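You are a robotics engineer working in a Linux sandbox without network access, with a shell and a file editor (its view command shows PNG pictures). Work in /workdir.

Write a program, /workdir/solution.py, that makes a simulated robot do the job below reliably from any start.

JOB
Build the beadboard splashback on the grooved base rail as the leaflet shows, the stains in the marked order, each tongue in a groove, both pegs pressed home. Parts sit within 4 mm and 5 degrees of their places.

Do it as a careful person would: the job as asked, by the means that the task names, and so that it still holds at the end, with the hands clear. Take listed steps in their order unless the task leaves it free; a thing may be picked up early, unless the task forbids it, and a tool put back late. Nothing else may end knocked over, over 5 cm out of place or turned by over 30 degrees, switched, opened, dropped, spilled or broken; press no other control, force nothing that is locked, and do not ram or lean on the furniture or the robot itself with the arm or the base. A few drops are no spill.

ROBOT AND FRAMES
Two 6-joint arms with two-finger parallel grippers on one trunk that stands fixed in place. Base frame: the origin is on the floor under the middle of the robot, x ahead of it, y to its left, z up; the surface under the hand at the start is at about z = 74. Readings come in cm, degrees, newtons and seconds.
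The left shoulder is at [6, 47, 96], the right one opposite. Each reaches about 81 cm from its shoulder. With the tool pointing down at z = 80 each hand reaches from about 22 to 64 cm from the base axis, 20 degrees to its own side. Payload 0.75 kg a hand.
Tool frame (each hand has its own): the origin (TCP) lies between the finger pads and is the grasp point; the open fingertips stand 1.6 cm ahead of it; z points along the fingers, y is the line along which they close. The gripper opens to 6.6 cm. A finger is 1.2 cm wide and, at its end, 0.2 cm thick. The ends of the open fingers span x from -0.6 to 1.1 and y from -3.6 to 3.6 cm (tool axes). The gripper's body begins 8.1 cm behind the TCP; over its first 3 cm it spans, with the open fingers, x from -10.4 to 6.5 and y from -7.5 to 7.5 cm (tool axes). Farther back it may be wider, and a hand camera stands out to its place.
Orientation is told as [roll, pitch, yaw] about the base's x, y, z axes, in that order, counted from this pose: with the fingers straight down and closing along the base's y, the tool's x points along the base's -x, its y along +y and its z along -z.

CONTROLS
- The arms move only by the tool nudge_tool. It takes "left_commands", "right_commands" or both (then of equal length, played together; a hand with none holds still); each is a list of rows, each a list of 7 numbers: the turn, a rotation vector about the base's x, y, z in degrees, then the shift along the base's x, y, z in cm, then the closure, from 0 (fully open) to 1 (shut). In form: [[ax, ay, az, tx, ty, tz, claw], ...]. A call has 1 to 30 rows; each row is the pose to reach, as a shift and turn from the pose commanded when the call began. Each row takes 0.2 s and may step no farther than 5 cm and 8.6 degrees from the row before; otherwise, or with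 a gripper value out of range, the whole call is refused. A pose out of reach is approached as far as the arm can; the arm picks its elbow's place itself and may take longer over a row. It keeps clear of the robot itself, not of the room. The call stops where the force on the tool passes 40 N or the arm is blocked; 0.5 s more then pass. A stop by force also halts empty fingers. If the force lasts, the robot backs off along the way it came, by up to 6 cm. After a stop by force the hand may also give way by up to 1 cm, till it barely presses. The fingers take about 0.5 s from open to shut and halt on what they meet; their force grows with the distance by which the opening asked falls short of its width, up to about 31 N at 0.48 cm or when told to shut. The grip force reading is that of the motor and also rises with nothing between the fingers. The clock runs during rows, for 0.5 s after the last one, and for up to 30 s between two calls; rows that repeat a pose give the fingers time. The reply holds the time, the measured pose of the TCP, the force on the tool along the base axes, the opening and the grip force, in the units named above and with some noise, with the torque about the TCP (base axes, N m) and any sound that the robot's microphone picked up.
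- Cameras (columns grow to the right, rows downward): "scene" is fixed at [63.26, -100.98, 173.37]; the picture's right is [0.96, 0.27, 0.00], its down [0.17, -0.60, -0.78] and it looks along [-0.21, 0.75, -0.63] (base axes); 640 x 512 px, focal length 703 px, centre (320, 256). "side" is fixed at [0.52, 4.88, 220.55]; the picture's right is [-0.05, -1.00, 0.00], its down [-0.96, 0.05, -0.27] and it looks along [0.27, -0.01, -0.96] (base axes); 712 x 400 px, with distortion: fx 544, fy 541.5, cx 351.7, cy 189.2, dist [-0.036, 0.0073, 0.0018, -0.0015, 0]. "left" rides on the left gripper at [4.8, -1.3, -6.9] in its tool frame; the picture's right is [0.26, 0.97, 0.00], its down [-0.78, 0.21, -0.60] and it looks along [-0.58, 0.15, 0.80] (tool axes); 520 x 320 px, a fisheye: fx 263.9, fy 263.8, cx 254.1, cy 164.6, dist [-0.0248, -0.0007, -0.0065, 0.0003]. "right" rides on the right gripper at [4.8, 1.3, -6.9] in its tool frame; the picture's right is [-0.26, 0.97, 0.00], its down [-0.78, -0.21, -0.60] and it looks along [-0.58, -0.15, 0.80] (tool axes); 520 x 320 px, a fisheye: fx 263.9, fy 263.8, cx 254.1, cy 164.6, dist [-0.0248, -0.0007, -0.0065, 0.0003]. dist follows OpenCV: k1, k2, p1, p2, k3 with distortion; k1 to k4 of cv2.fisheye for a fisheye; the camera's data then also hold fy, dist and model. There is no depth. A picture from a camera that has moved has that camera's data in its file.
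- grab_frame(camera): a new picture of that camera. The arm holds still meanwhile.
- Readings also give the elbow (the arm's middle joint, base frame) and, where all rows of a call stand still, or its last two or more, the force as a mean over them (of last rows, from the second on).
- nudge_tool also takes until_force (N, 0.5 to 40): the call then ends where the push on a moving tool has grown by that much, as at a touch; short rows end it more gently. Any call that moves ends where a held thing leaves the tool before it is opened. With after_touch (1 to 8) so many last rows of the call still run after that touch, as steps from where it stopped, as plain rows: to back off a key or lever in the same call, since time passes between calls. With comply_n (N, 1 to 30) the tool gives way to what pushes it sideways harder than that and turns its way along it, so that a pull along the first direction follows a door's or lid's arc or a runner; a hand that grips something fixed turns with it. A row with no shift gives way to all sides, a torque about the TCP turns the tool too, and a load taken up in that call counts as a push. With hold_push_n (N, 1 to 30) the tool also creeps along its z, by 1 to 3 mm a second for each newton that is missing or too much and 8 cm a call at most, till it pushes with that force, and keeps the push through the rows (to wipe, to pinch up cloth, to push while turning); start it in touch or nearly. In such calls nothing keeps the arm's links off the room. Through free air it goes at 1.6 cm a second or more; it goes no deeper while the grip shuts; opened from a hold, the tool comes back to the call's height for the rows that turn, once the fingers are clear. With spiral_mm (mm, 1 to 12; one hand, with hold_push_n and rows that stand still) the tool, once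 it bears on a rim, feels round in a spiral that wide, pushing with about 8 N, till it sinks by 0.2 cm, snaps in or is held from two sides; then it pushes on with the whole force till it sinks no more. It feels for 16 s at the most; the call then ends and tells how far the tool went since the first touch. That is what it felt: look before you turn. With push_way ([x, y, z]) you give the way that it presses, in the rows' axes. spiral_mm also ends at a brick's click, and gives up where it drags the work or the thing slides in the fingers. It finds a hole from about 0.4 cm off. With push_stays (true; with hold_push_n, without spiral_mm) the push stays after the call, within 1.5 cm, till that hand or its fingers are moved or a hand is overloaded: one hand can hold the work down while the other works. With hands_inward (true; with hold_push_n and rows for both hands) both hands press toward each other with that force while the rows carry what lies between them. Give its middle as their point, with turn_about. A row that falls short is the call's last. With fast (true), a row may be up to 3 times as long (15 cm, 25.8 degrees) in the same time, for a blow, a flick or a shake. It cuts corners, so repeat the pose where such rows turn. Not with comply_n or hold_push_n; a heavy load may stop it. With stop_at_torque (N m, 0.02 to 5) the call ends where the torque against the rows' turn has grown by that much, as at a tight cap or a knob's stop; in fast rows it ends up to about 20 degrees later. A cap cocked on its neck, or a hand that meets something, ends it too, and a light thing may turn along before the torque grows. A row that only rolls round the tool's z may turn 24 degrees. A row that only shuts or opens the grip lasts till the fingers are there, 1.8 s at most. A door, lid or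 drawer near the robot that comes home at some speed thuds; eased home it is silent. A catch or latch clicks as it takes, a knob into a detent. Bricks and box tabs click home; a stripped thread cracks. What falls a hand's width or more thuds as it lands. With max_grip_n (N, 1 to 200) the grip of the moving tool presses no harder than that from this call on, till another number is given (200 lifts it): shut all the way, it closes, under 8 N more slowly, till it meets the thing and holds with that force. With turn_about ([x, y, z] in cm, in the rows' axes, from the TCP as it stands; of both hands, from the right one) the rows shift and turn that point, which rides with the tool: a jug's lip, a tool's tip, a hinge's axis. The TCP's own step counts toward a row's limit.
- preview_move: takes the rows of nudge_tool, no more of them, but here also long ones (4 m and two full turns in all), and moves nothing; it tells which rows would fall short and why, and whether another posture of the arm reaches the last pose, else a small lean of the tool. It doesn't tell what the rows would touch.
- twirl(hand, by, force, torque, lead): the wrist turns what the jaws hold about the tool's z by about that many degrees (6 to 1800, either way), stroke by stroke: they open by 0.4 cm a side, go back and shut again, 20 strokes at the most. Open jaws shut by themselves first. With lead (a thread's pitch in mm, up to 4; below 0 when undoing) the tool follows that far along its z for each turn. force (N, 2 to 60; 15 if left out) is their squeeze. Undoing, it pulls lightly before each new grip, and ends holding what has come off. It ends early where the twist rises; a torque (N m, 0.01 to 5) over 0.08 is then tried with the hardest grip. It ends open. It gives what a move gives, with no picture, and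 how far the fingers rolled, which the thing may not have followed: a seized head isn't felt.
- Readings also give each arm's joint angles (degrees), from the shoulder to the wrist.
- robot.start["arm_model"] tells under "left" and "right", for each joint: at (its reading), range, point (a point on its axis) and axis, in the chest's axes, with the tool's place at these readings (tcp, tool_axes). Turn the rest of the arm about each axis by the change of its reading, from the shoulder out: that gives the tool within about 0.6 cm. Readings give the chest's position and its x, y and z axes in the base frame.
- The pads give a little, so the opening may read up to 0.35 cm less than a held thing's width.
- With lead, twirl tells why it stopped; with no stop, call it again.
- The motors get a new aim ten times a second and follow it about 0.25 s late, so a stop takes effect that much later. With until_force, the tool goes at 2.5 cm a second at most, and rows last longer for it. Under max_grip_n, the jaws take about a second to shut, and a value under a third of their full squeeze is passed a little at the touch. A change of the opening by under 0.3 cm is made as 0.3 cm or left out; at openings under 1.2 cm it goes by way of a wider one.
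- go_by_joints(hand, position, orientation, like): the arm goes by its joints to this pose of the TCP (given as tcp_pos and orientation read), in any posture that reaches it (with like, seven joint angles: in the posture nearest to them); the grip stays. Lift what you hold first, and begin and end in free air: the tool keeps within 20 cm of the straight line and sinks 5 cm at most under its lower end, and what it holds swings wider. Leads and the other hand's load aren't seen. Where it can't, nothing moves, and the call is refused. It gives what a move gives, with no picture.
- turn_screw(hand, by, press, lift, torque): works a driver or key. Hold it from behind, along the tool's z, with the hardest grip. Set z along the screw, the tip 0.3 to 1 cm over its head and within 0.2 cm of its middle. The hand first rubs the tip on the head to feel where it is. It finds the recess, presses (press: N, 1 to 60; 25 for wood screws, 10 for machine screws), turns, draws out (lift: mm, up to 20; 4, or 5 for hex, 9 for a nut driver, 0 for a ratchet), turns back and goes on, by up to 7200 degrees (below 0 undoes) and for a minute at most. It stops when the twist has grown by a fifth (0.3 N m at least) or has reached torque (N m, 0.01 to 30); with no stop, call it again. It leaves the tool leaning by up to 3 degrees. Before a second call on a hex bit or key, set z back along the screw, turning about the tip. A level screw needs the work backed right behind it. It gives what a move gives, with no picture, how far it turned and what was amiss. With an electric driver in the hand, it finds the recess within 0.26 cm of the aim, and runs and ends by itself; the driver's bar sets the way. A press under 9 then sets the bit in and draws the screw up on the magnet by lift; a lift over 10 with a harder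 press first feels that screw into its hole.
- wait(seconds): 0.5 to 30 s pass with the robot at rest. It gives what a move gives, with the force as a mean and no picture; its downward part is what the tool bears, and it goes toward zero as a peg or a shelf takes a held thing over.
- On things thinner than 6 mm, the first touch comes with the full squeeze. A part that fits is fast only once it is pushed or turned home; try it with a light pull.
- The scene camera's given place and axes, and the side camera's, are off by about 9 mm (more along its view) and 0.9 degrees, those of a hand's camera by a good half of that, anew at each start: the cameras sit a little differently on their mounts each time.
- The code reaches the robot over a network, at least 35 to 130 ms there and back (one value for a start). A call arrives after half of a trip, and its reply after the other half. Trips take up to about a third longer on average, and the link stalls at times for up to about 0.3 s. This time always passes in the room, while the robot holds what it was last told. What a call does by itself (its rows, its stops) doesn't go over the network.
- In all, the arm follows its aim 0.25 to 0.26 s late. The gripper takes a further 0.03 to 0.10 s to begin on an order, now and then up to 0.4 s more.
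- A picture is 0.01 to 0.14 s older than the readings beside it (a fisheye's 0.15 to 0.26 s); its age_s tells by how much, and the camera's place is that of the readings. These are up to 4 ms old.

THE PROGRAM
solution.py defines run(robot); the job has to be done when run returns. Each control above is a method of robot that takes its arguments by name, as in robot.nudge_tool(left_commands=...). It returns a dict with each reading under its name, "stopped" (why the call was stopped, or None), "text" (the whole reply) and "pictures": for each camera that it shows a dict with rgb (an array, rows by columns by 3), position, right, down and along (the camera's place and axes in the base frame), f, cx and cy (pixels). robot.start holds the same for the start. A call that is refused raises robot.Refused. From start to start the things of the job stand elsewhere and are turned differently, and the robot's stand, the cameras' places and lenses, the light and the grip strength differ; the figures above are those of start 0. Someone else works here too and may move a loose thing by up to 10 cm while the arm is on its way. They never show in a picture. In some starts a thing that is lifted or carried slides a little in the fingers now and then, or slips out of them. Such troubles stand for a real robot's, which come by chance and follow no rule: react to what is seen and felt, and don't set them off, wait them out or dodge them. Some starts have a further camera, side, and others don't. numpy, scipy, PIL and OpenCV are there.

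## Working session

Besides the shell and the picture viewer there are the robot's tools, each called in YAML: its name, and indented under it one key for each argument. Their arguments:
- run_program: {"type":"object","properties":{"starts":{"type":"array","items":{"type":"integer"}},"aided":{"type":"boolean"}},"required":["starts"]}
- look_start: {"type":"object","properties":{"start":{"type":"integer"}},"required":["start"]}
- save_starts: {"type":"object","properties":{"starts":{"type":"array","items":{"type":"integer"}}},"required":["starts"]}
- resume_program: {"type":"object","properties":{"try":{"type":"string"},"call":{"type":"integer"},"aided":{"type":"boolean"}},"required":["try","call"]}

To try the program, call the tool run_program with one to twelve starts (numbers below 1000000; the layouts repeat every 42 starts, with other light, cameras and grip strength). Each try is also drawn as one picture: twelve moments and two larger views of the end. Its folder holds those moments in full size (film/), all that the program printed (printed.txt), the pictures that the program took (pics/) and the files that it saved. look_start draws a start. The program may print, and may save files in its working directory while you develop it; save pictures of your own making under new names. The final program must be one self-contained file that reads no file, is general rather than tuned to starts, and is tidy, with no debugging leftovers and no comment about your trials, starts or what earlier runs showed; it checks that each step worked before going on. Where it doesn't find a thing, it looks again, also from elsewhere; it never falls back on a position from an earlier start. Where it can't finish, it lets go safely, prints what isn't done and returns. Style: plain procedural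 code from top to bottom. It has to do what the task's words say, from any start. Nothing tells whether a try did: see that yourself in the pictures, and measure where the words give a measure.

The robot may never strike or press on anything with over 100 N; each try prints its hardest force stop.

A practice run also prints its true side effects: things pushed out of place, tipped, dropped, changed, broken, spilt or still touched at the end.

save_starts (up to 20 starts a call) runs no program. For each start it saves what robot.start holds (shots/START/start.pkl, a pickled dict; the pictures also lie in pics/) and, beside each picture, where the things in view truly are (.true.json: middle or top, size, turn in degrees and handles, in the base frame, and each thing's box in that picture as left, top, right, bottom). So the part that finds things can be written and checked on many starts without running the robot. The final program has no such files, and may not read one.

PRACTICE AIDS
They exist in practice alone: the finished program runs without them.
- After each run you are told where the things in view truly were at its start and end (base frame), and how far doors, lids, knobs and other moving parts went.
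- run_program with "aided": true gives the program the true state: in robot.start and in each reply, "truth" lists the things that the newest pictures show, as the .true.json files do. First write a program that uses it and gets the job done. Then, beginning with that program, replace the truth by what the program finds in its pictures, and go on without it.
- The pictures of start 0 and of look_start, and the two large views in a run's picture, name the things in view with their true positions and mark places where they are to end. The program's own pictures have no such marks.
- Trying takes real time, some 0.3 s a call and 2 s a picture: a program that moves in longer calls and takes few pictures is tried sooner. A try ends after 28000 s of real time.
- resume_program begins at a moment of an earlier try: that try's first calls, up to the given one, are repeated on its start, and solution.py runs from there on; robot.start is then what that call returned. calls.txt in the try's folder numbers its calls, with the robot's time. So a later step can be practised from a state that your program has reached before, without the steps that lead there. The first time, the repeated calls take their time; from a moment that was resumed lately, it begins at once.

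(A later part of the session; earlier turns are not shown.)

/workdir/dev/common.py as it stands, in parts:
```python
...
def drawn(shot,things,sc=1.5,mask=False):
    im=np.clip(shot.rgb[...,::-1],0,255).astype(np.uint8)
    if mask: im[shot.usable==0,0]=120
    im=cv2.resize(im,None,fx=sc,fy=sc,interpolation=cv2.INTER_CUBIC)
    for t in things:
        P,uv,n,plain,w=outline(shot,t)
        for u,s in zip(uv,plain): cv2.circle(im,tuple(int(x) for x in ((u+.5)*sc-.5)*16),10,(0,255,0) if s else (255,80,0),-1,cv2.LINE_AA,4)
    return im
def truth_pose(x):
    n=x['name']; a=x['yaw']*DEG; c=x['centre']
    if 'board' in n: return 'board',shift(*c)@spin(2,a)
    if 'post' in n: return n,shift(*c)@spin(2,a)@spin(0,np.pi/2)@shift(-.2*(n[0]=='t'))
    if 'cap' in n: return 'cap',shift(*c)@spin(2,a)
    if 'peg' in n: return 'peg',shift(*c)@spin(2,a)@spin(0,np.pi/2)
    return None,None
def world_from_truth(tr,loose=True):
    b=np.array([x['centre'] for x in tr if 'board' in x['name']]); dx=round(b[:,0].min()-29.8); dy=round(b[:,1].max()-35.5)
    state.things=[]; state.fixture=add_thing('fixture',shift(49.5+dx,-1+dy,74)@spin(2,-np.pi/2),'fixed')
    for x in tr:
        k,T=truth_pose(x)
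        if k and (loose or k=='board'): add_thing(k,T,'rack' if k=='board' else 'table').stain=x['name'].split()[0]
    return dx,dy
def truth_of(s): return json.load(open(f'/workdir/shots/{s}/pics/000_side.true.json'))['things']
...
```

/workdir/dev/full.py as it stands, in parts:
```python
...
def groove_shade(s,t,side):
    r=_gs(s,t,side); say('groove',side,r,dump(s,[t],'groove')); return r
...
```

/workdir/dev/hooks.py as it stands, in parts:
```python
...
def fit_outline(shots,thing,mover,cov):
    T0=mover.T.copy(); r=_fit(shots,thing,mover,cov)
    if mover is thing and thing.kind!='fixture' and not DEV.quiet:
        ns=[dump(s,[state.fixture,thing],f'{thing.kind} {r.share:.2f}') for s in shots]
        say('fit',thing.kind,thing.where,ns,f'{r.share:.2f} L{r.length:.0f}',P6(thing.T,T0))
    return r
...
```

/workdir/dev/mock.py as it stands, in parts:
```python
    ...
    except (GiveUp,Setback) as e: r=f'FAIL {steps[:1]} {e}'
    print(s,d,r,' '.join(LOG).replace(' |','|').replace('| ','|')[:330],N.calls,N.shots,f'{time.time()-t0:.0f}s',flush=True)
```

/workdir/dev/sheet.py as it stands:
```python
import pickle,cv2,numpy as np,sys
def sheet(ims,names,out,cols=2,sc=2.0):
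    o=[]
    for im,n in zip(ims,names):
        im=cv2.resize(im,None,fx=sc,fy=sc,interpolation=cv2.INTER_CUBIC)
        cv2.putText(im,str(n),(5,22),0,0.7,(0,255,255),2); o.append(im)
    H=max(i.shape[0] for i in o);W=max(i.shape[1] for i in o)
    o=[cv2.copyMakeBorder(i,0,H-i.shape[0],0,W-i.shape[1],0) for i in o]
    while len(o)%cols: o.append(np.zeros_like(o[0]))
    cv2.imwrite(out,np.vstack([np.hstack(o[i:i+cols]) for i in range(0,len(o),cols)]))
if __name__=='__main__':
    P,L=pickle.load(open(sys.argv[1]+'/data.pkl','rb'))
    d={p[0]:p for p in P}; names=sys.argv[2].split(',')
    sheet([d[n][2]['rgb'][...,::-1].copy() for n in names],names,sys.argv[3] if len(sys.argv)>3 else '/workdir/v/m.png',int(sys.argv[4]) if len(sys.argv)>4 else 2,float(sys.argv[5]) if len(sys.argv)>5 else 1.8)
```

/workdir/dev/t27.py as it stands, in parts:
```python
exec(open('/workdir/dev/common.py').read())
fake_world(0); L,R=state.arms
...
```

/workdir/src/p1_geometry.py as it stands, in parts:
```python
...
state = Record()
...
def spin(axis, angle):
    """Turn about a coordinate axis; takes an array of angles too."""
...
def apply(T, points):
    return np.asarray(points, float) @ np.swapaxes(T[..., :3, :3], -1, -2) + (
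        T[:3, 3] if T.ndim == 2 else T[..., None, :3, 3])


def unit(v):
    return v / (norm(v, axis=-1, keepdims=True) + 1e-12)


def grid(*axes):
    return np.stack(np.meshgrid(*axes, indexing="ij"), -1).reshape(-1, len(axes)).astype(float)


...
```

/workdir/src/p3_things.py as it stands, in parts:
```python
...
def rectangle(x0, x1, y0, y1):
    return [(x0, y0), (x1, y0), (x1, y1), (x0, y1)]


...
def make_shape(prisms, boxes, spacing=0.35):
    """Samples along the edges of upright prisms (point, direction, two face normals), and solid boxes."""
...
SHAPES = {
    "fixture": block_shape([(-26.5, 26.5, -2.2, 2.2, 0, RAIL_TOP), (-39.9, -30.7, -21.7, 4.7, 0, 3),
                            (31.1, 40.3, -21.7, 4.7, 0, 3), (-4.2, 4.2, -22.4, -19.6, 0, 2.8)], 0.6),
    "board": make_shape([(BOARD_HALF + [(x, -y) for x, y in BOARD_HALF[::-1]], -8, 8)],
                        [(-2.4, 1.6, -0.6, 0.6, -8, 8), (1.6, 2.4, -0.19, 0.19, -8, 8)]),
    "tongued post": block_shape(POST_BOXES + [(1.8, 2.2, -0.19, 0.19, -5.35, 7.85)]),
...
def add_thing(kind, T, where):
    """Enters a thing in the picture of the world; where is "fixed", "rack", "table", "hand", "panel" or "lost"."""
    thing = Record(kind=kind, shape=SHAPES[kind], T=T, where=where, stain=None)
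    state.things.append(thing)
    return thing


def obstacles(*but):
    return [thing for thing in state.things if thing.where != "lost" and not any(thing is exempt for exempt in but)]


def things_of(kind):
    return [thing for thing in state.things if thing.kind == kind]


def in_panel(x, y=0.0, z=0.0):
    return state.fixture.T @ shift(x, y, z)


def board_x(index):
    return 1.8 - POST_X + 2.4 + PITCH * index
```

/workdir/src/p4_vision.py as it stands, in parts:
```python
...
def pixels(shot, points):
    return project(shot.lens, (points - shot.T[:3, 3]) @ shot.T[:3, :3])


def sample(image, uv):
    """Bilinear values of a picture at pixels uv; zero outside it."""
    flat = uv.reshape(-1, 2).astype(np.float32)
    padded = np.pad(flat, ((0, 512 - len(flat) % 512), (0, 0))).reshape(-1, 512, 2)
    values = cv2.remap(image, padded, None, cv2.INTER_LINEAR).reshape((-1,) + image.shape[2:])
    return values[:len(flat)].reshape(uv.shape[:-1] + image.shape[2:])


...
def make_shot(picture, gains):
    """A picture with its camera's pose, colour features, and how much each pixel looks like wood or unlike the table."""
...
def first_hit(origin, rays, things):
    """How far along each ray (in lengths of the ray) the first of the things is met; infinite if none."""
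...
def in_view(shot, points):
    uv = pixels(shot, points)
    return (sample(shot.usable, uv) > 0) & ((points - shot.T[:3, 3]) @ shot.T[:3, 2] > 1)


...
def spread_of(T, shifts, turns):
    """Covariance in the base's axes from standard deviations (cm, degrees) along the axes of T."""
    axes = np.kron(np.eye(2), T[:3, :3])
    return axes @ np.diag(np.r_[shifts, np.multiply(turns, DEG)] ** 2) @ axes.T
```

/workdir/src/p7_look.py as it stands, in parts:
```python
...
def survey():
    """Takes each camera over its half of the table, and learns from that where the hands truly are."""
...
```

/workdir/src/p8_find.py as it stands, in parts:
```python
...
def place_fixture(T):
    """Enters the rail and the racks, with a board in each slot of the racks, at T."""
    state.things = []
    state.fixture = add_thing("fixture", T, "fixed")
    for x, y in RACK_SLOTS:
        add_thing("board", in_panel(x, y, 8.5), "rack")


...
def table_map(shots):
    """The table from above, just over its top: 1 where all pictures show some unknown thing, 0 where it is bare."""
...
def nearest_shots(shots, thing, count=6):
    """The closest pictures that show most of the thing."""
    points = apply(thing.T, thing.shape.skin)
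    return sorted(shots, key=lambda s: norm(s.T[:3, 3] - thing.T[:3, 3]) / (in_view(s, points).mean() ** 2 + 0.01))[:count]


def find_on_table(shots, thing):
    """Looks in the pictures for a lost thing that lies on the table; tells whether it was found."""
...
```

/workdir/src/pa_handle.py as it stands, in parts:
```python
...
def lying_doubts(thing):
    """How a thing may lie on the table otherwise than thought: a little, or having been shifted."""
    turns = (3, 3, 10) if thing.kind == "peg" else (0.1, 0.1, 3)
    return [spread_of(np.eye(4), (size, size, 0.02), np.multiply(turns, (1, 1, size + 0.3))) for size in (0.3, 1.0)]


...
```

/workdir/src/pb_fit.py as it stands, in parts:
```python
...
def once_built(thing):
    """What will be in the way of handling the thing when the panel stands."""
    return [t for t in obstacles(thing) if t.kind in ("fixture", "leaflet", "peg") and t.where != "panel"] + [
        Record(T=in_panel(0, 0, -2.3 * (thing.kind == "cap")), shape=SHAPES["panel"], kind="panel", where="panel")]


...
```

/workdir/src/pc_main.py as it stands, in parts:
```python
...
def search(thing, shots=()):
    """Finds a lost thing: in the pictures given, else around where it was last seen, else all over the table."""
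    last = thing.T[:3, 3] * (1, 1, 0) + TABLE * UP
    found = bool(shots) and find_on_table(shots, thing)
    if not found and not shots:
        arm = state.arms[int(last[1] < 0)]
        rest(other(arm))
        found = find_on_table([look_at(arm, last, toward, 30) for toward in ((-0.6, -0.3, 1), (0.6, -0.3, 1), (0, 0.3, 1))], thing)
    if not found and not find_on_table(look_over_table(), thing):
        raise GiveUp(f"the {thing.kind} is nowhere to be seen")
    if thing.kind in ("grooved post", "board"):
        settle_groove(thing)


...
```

```bash
cd /workdir; python3 - <<'E'
p='src/p3_things.py'; s=open(p).read()
s=s.replace('''    "board": make_shape(''','''    "stand": Record(boxes=np.array([[(6, -58, 70), (18.2, 58, 83.2)]])),
    "board": make_shape(''',1)
open(p,'w').write(s)
p='src/p8_find.py'; s=open(p).read()
s=s.replace('''    state.fixture = add_thing("fixture", T, "fixed")
''','''    state.fixture = add_thing("fixture", T, "fixed")
    add_thing("stand", np.eye(4), "fixed")
''',1)
open(p,'w').write(s)
p='src/pb_fit.py'; s=open(p).read()
s=s.replace('t.kind in ("fixture", "leaflet", "peg")','t.kind in ("fixture", "stand", "leaflet", "peg")',1)
open(p,'w').write(s)
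p='dev/common.py'; s=open(p).read()
s=s.replace("""np.pi/2),'fixed')
    for x in tr""","""np.pi/2),'fixed'); add_thing('stand',np.eye(4),'fixed')
    for x in tr""",1)
s+='''
def load_survey(f):
    d=pickle.load(open(f,'rb')); place_fixture(d['fixture']); shots=[]
    for r in d['rec']:
        s=make_shot(r['pic'],r['gains']); s.T=r['T']; s.usable=r['usable']; s.share=r['share']; s.rec=r; shots.append(s)
    return d,shots
SURVEYS=sorted(glob.glob('/workdir/runs/*/survey.pkl'))
'''
open(p,'w').write(s)
E
cat > dev/t28.py <<'E'
exec(open('/workdir/dev/common.py').read())
rows=[]
for f in SURVEYS:
    d,shots=load_survey(f)
    xs,zs=np.arange(-27,27,.05),np.arange(5,-.5,-.05)
    P=apply(state.fixture.T,grid(xs,[-2.2],zs)); best=np.zeros(len(P)); im=np.zeros((len(P),3))
    for s in shots[:14]:
        e=s.T[:3,3]; q=in_view(s,P)*(unit(e-P)@-state.fixture.T[:3,1])/norm(e-P,axis=1); m=q>best
        im[m]=sample(s.rgb,pixels(s,P))[m]; best=np.maximum(best,q)
    im=np.ascontiguousarray(im.reshape(len(xs),len(zs),3).transpose(1,0,2)[...,::-1].clip(0,255).astype(np.uint8))
    for i in range(10):
        x=board_x(i)-.2; cv2.rectangle(im,(int((x-.8+27)*20),int((5-2.6)*20)),(int((x+.8+27)*20),int((5-1.8)*20)),(255,0,0),1)
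    rows.append(im)
cv2.imwrite('v/m.png',np.vstack(rows))
E
python3 dev/t28.py
```

```text
(no output)
```

View /workdir/v/m.png

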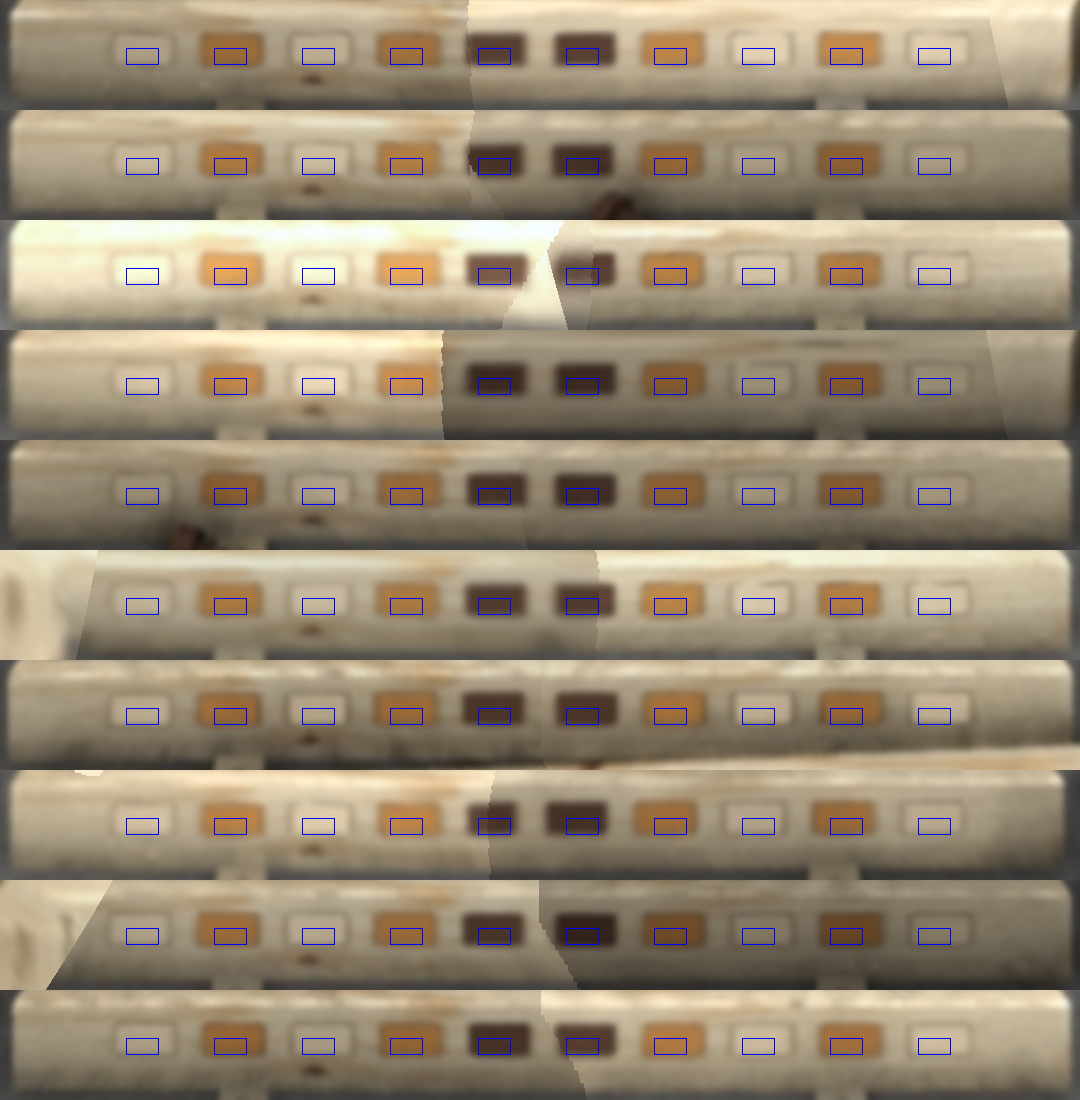

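```bash
cd /workdir; cat > dev/t29.py <<'E'
exec(open('/workdir/dev/common.py').read())
def colour_of(shots, faces, subject):
    best=(0,None)
    for shot in shots:
        eye = shot.T[:3, 3]
        for points,normal in faces:
            seen = in_view(shot, points) & (first_hit(eye, points - eye, obstacles(subject)) > 0.995)
            size=(seen*((eye - points) @ normal)/norm(eye-points,axis=1)**3).mean()*shot.lens['f']**2
            if size>best[0]: best=(size,np.median(sample(shot.rgb, pixels(shot, points))[seen],0)/shot.level)
    return best
ORDER='bare honey bare honey walnut walnut honey bare honey bare'.split(); RK='hbwbhhhbwb'
M={};B={}
for f in SURVEYS:
    d,shots=load_survey(f); shots=[s for s in shots[:14] if s.share>.45]
    patch = grid(np.linspace(-0.8, 0.6, 5), [-2.25], np.linspace(2.2, 2.8, 3))
    for i in range(10):
        q,c=colour_of(shots,[(apply(in_panel(board_x(i)),patch),-state.fixture.T[:3,1])],None)
        r,g,b=np.log(c+.02); M.setdefault(ORDER[i],[]).append((q,g,r-g,g-b))
    for i,t in enumerate(things_of('board')):
        faces=[(apply(t.T, grid(np.linspace(-1.5, 1, 3), [0.6 * side], np.linspace(3.5, 7, 5))),side*t.T[:3,1]) for side in(-1,1)]
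        q,c=colour_of(shots,faces,t)
        if c is None: print(f,i,'none'); continue
        r,g,b=np.log(c+.02); B.setdefault(RK[i],[]).append((q,g,r-g,g-b))
for D in(M,B):
    for k,v in D.items(): print(k,np.percentile(v,[0,10,50,90,100],axis=0).T.round(2).tolist())
E
python3 dev/t29.py
```

```text
bare [[24.88, 27.1, 59.79, 61.39, 61.75], [0.39, 0.55, 0.69, 1.3, 1.46], [-0.02, 0.07, 0.08, 0.09, 0.09], [0.15, 0.15, 0.16, 0.18, 0.19]]
honey [[16.05, 24.27, 56.64, 62.53, 63.07], [-0.01, 0.12, 0.29, 0.86, 1.0], [0.28, 0.28, 0.34, 0.37, 0.39], [0.42, 0.45, 0.59, 0.61, 0.63]]
walnut [[17.57, 20.41, 41.8, 49.69, 49.75], [-0.67, -0.61, -0.19, 0.18, 0.24], [0.17, 0.2, 0.31, 0.34, 0.37], [0.15, 0.17, 0.21, 0.24, 0.26]]
h [[2.96, 25.61, 52.14, 117.06, 125.0], [-0.59, -0.33, 0.24, 0.62, 0.97], [0.27, 0.29, 0.35, 0.41, 0.52], [0.33, 0.36, 0.59, 0.69, 0.96]]
b [[20.13, 44.88, 53.94, 123.77, 126.04], [-0.22, 0.39, 0.59, 0.94, 1.37], [0.01, 0.09, 0.1, 0.15, 0.16], [0.16, 0.17, 0.2, 0.26, 0.31]]
w [[44.1, 46.5, 74.31, 97.98, 108.52], [-1.36, -1.14, -0.61, -0.35, 0.03], [0.33, 0.34, 0.36, 0.37, 0.38], [0.25, 0.26, 0.29, 0.33, 0.39]]
```

```bash
cd /workdir; cat > dev/t30.py <<'E'
exec(open('/workdir/dev/common.py').read())
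ims=[];names=[]
for f in SURVEYS:
    d,shots=load_survey(f); o=[]
    for s in shots[14:]:
        t=Record(kind=s.rec['post'],shape=SHAPES[s.rec['post']],T=s.rec['postT']); side=s.rec['side']
        fit=fit_outline([s],t,t,lying_doubts(t)[0]) if 0 else None
        t.kind='grooved post'; 
        xs,ys=np.arange(-9,9,.06),np.arange(-2,2,.06)
        G=grid(xs,ys); P=apply(t.T,np.c_[np.full(len(G),1.8*side),G[:,1],G[:,0]])
        im=sample(s.rgb,pixels(s,P))*in_view(s,P)[:,None]
        im=im.reshape(len(xs),len(ys),3).transpose(1,0,2)[::-1,:,::-1].clip(0,255).astype(np.uint8).copy()
        g=groove_shade(s,t,side)
        cv2.putText(im,f"{s.rec['post'][0]}{side} {9 if g is None else g:.2f}",(2,12),0,.45,(0,0,255),1); o.append(im)
    while len(o)<4: o.append(o[0]*0)
    ims.append(np.hstack(o))
cv2.imwrite('v/m.png',np.vstack(ims))
E
python3 dev/t30.py
```

```text
(no output)
```

View /workdir/v/m.png

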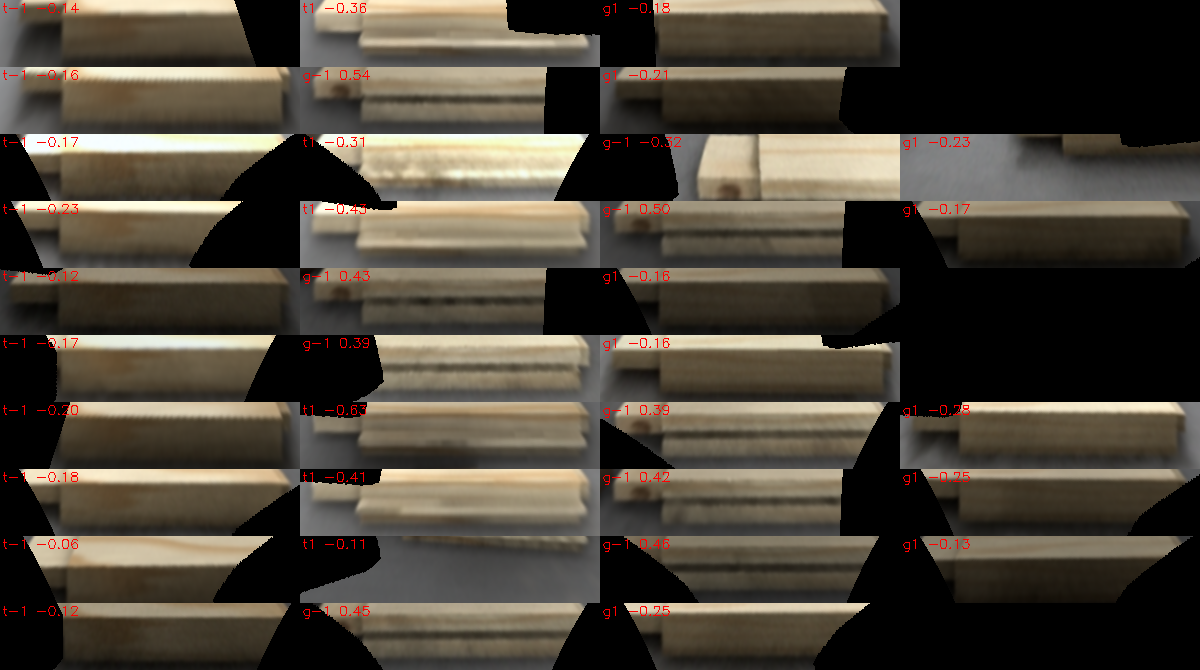

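```bash
cd /workdir; cat > dev/t31.py <<'E'
exec(open('/workdir/dev/common.py').read())
for f in SURVEYS:
    d,shots=load_survey(f); o=[]
    for k in('tongued post','grooved post'):
        ss=[s for s in shots[14:] if s.rec['post']==k]; T=ss[0].rec['postT']
        for use in(nearest_shots(shots[:14],Record(T=T,shape=SHAPES[k]),4),ss):
          r=[]
          for kind,F in(('tongued post',np.eye(4)),('tongued post',spin(2,np.pi)),('grooved post',np.eye(4))):
            t=Record(kind=kind,shape=SHAPES[kind],T=T@F,where='table')
            fit=fit_outline(use,t,t,spread_of(np.eye(4),(.3,.3,.03),(.2,.2,1.5))); r.append(fit.share)
          o.append(np.array(r))
    print(f[14:25],*o)
E
python3 dev/t31.py
cat > dev/t32.py <<'E'
exec(open('/workdir/dev/common.py').read())
ims=[]
for f in SURVEYS:
    d,shots=load_survey(f); shots=shots[:14]; o=[]; t0=time.time()
    m=table_map(shots); ims.append(np.ascontiguousarray((m.T[::-1]*255).astype(np.uint8))[...,None].repeat(3,2))
    for k in("leaflet", "cap", "grooved post", "grooved post", "peg", "peg"):
        t=add_thing(k,in_panel(0,-12),'lost'); ok=find_on_table(shots,t)
        tr=[x for x in d['truth'] if k.split()[-1] in x['name']]
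        c=t.T[:3,3] if k!='leaflet' else apply(t.T,[0,0,15.2])
        o.append(f"{k[:4]} {min([norm((x['centre']-c)[:2]) for x in tr],default=-1):.1f}" if ok else k[:4]+' NO')
    print(f[14:25],o,f'{time.time()-t0:.0f}s')
sheet(ims,[f[18:25] for f in SURVEYS],'v/m.png',3,.9)
E
python3 dev/t32.py
```

```text
020_start15 [0.92 0.75 0.82] [0.74 0.74 0.72] [0.76 0.77 0.95] [0.84 0.88 0.88]
020_start2/ [0.83 0.69 0.67] [0.88 0.66 0.88] [0.79 0.59 0.84] [0.62 0.63 0.63]
020_start20 [0.92 0.76 0.84] [0.69 0.69 0.69] [0.71 0.84 0.82] [0.14 0.15 0.15]
020_start25 [0.88 0.69 0.83] [0.65 0.64 0.65] [0.6  0.75 0.86] [0.64 0.63 0.64]
020_start30 [0.92 0.64 0.84] [0.96 0.92 0.96] [0.73 0.77 0.77] [0.91 0.91 0.91]
020_start41 [0.67 0.68 0.67] [0.94 0.93 0.94] [0.88 0.86 0.95] [0.7  0.71 0.72]
020_start43 [0.74 0.7  0.72] [0.88 0.73 0.86] [0.78 0.85 0.92] [0.49 0.49 0.5 ]
020_start52 [0.88 0.71 0.77] [0.62 0.61 0.62] [0.78 0.77 0.9 ] [0.61 0.62 0.6 ]
020_start59 [0.65 0.61 0.65] [0.32 0.32 0.32] [0.74 0.78 0.93] [0.38 0.39 0.39]
020_start8/ [0.94 0.75 0.86] [0.88 0.88 0.88] [0.78 0.81 0.93] [0.69 0.7  0.7 ]
020_start15 ['leaf 2.3', 'cap 0.8', 'groo 0.4', 'groo NO', 'peg 0.4', 'peg NO'] 15s
020_start2/ ['leaf -1.0', 'cap 1.1', 'groo 1.2', 'groo 1.1', 'peg 1.1', 'peg 1.2'] 12s
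020_start20 ['leaf -1.0', 'cap 0.6', 'groo 0.5', 'groo 0.4', 'peg 0.9', 'peg 0.7'] 12s
020_start25 ['leaf -1.0', 'cap 1.7', 'groo 1.7', 'groo 1.6', 'peg 1.6', 'peg 1.7'] 13s
020_start30 ['leaf -1.0', 'cap 1.1', 'groo 1.0', 'groo 1.0', 'peg 1.2', 'peg 1.1'] 13s
020_start41 ['leaf -1.0', 'cap 1.3', 'groo 1.4', 'groo 1.2', 'peg 1.3', 'peg 1.4'] 13s
020_start43 ['leaf -1.0', 'cap 1.7', 'groo 1.9', 'groo 1.8', 'peg 1.7', 'peg 1.7'] 12s
020_start52 ['leaf -1.0', 'cap 1.1', 'groo 1.2', 'groo 1.5', 'peg 0.9', 'peg 1.2'] 10s
020_start59 ['leaf NO', 'cap 0.8', 'groo 0.6', 'groo 0.7', 'peg 0.9', 'peg 34.7'] 11s
020_start8/ ['leaf -1.0', 'cap 3.4', 'groo 3.2', 'groo 3.4', 'peg 3.4', 'peg 3.4'] 13s
```

View /workdir/v/m.png

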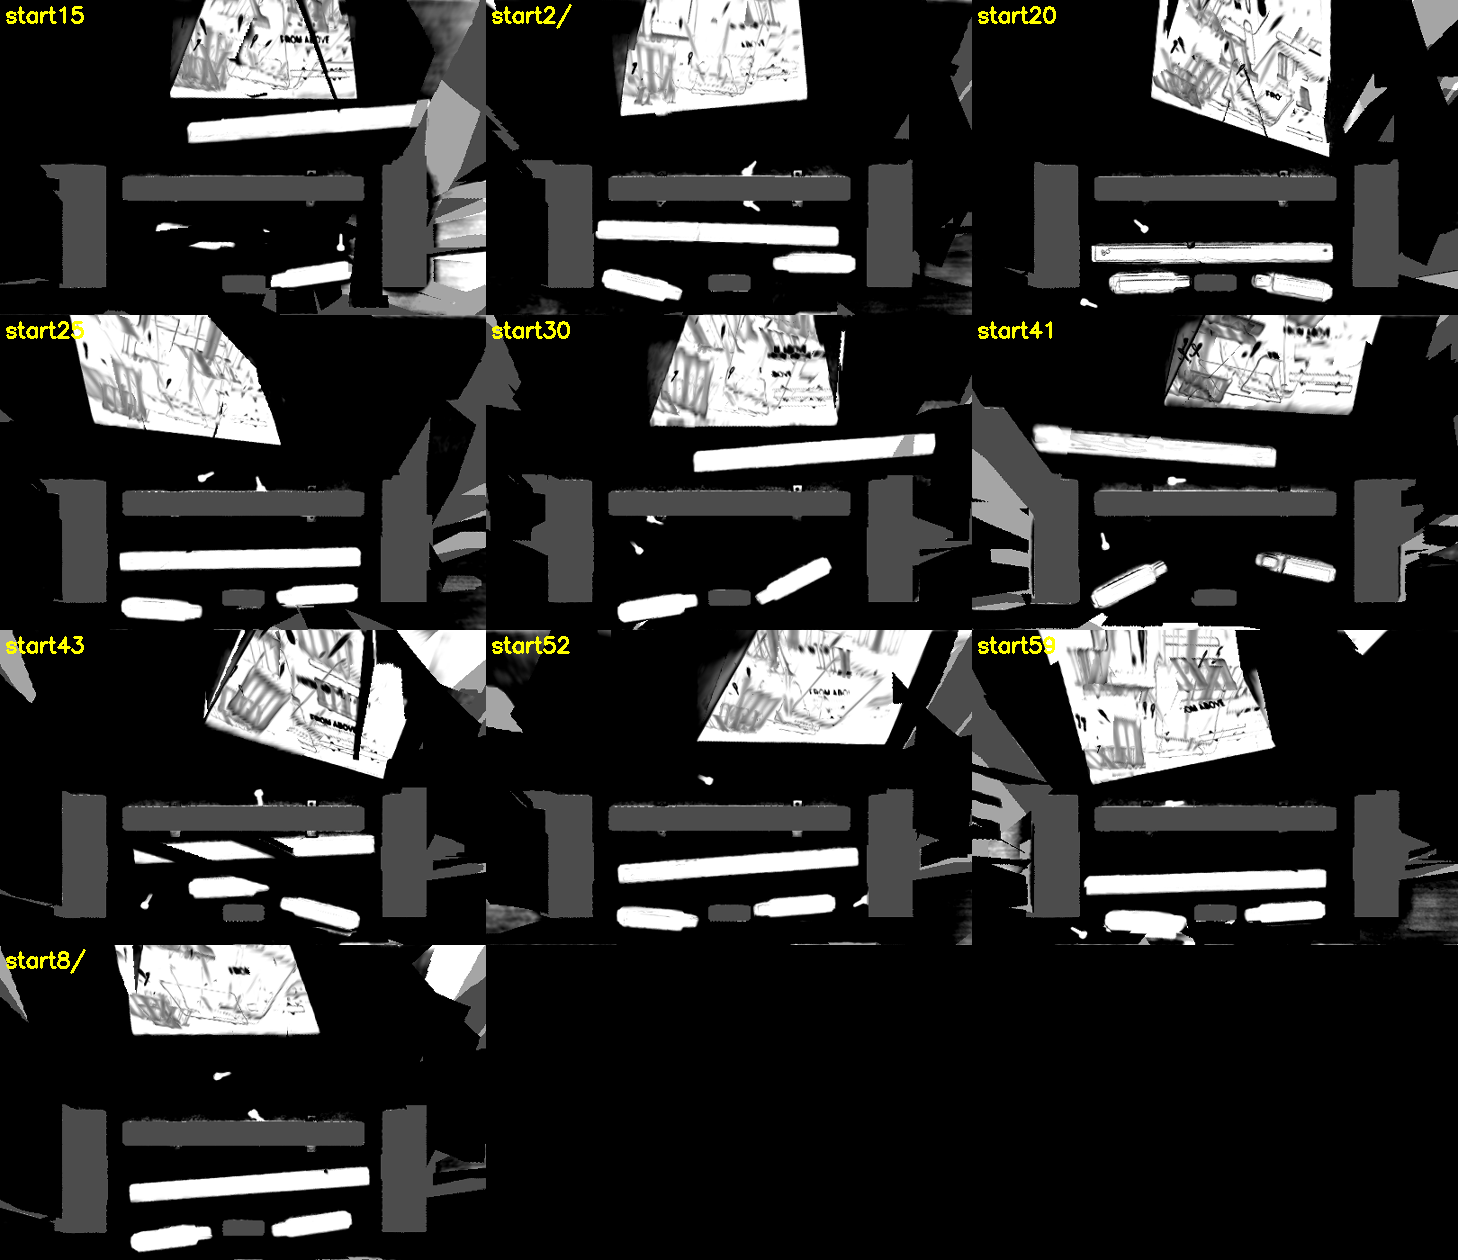

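```bash
cd /workdir; cat > dev/t33.py <<'E'
exec(open('/workdir/dev/common.py').read())
for s in(1,43,2,44): print(s,[(x['name'][:3],x['centre'][:2],x['yaw']) for x in truth_of(s) if 'peg' in x['name'] or 'post' in x['name']])
ims=[];names=[]
for n in('15','43'):
    d,shots=load_survey(f'/workdir/runs/020_start{n}/survey.pkl'); ts=[]
    for x in d['truth']:
        k,T=truth_pose(x)
        if k and k!='board': ts.append(Record(T=T,shape=SHAPES[k]))
    P=np.concatenate([apply(t.T,t.shape.skin*.3) for t in ts])
    sc=[]
    for s in shots[:14]:
        v=in_view(s,P)&np.isinf(first_hit(s.T[:3,3],P-s.T[:3,3],state.things)); sc.append((sample(s.solid,pixels(s,P))[v]<.3).sum())
    print(sc,[round(s.share,2) for s in shots[:14]])
    for k in np.argsort(sc)[:-3:-1]: ims.append(drawn(shots[k],[state.fixture],1.3,True)); names.append(f'{n} {k} {shots[k].share:.2f}')
sheet(ims,names,'v/m.png',2,1)
E
python3 dev/t33.py
```

```text
1 [('ton', [39.2, 7.1], -177.0), ('gro', [33.7, -13.1], -14.0), ('loc', [59.0, 0.4], 84.0), ('loc', [36.3, 25.4], -135.0)]
43 [('ton', [39.2, 7.1], -177.0), ('gro', [33.7, -13.1], -14.0), ('loc', [59.0, 0.4], 84.0), ('loc', [36.3, 25.4], -135.0)]
2 [('ton', [37.7, 8.5], 167.0), ('gro', [42.8, -29.7], -1.0), ('loc', [64.2, -15.7], -143.0), ('loc', [55.6, -16.2], -18.0)]
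44 [('ton', [37.7, 8.5], 167.0), ('gro', [42.8, -29.7], -1.0), ('loc', [64.2, -15.7], -143.0), ('loc', [55.6, -16.2], -18.0)]
[np.int64(0), np.int64(21), np.int64(0), np.int64(0), np.int64(0), np.int64(0), np.int64(0), np.int64(0), np.int64(432), np.int64(3), np.int64(4), np.int64(0), np.int64(3), np.int64(1)] [np.float64(0.95), np.float64(0.84), np.float64(0.99), np.float64(0.97), np.float64(0.96), np.float64(0.91), np.float64(0.99), np.float64(0.89), np.float64(0.9), np.float64(0.74), np.float64(0.96), np.float64(0.94), np.float64(0.98), np.float64(0.89)]
[np.int64(43), np.int64(39), np.int64(71), np.int64(43), np.int64(43), np.int64(40), np.int64(39), np.int64(0), np.int64(157), np.int64(362), np.int64(0), np.int64(43), np.int64(0), np.int64(0)] [np.float64(0.88), np.float64(0.79), np.float64(0.97), np.float64(0.97), np.float64(0.9), np.float64(0.82), np.float64(0.97), np.float64(0.25), np.float64(0.88), np.float64(0.8), np.float64(0.83), np.float64(0.92), np.float64(0.97), np.float64(0.29)]
```

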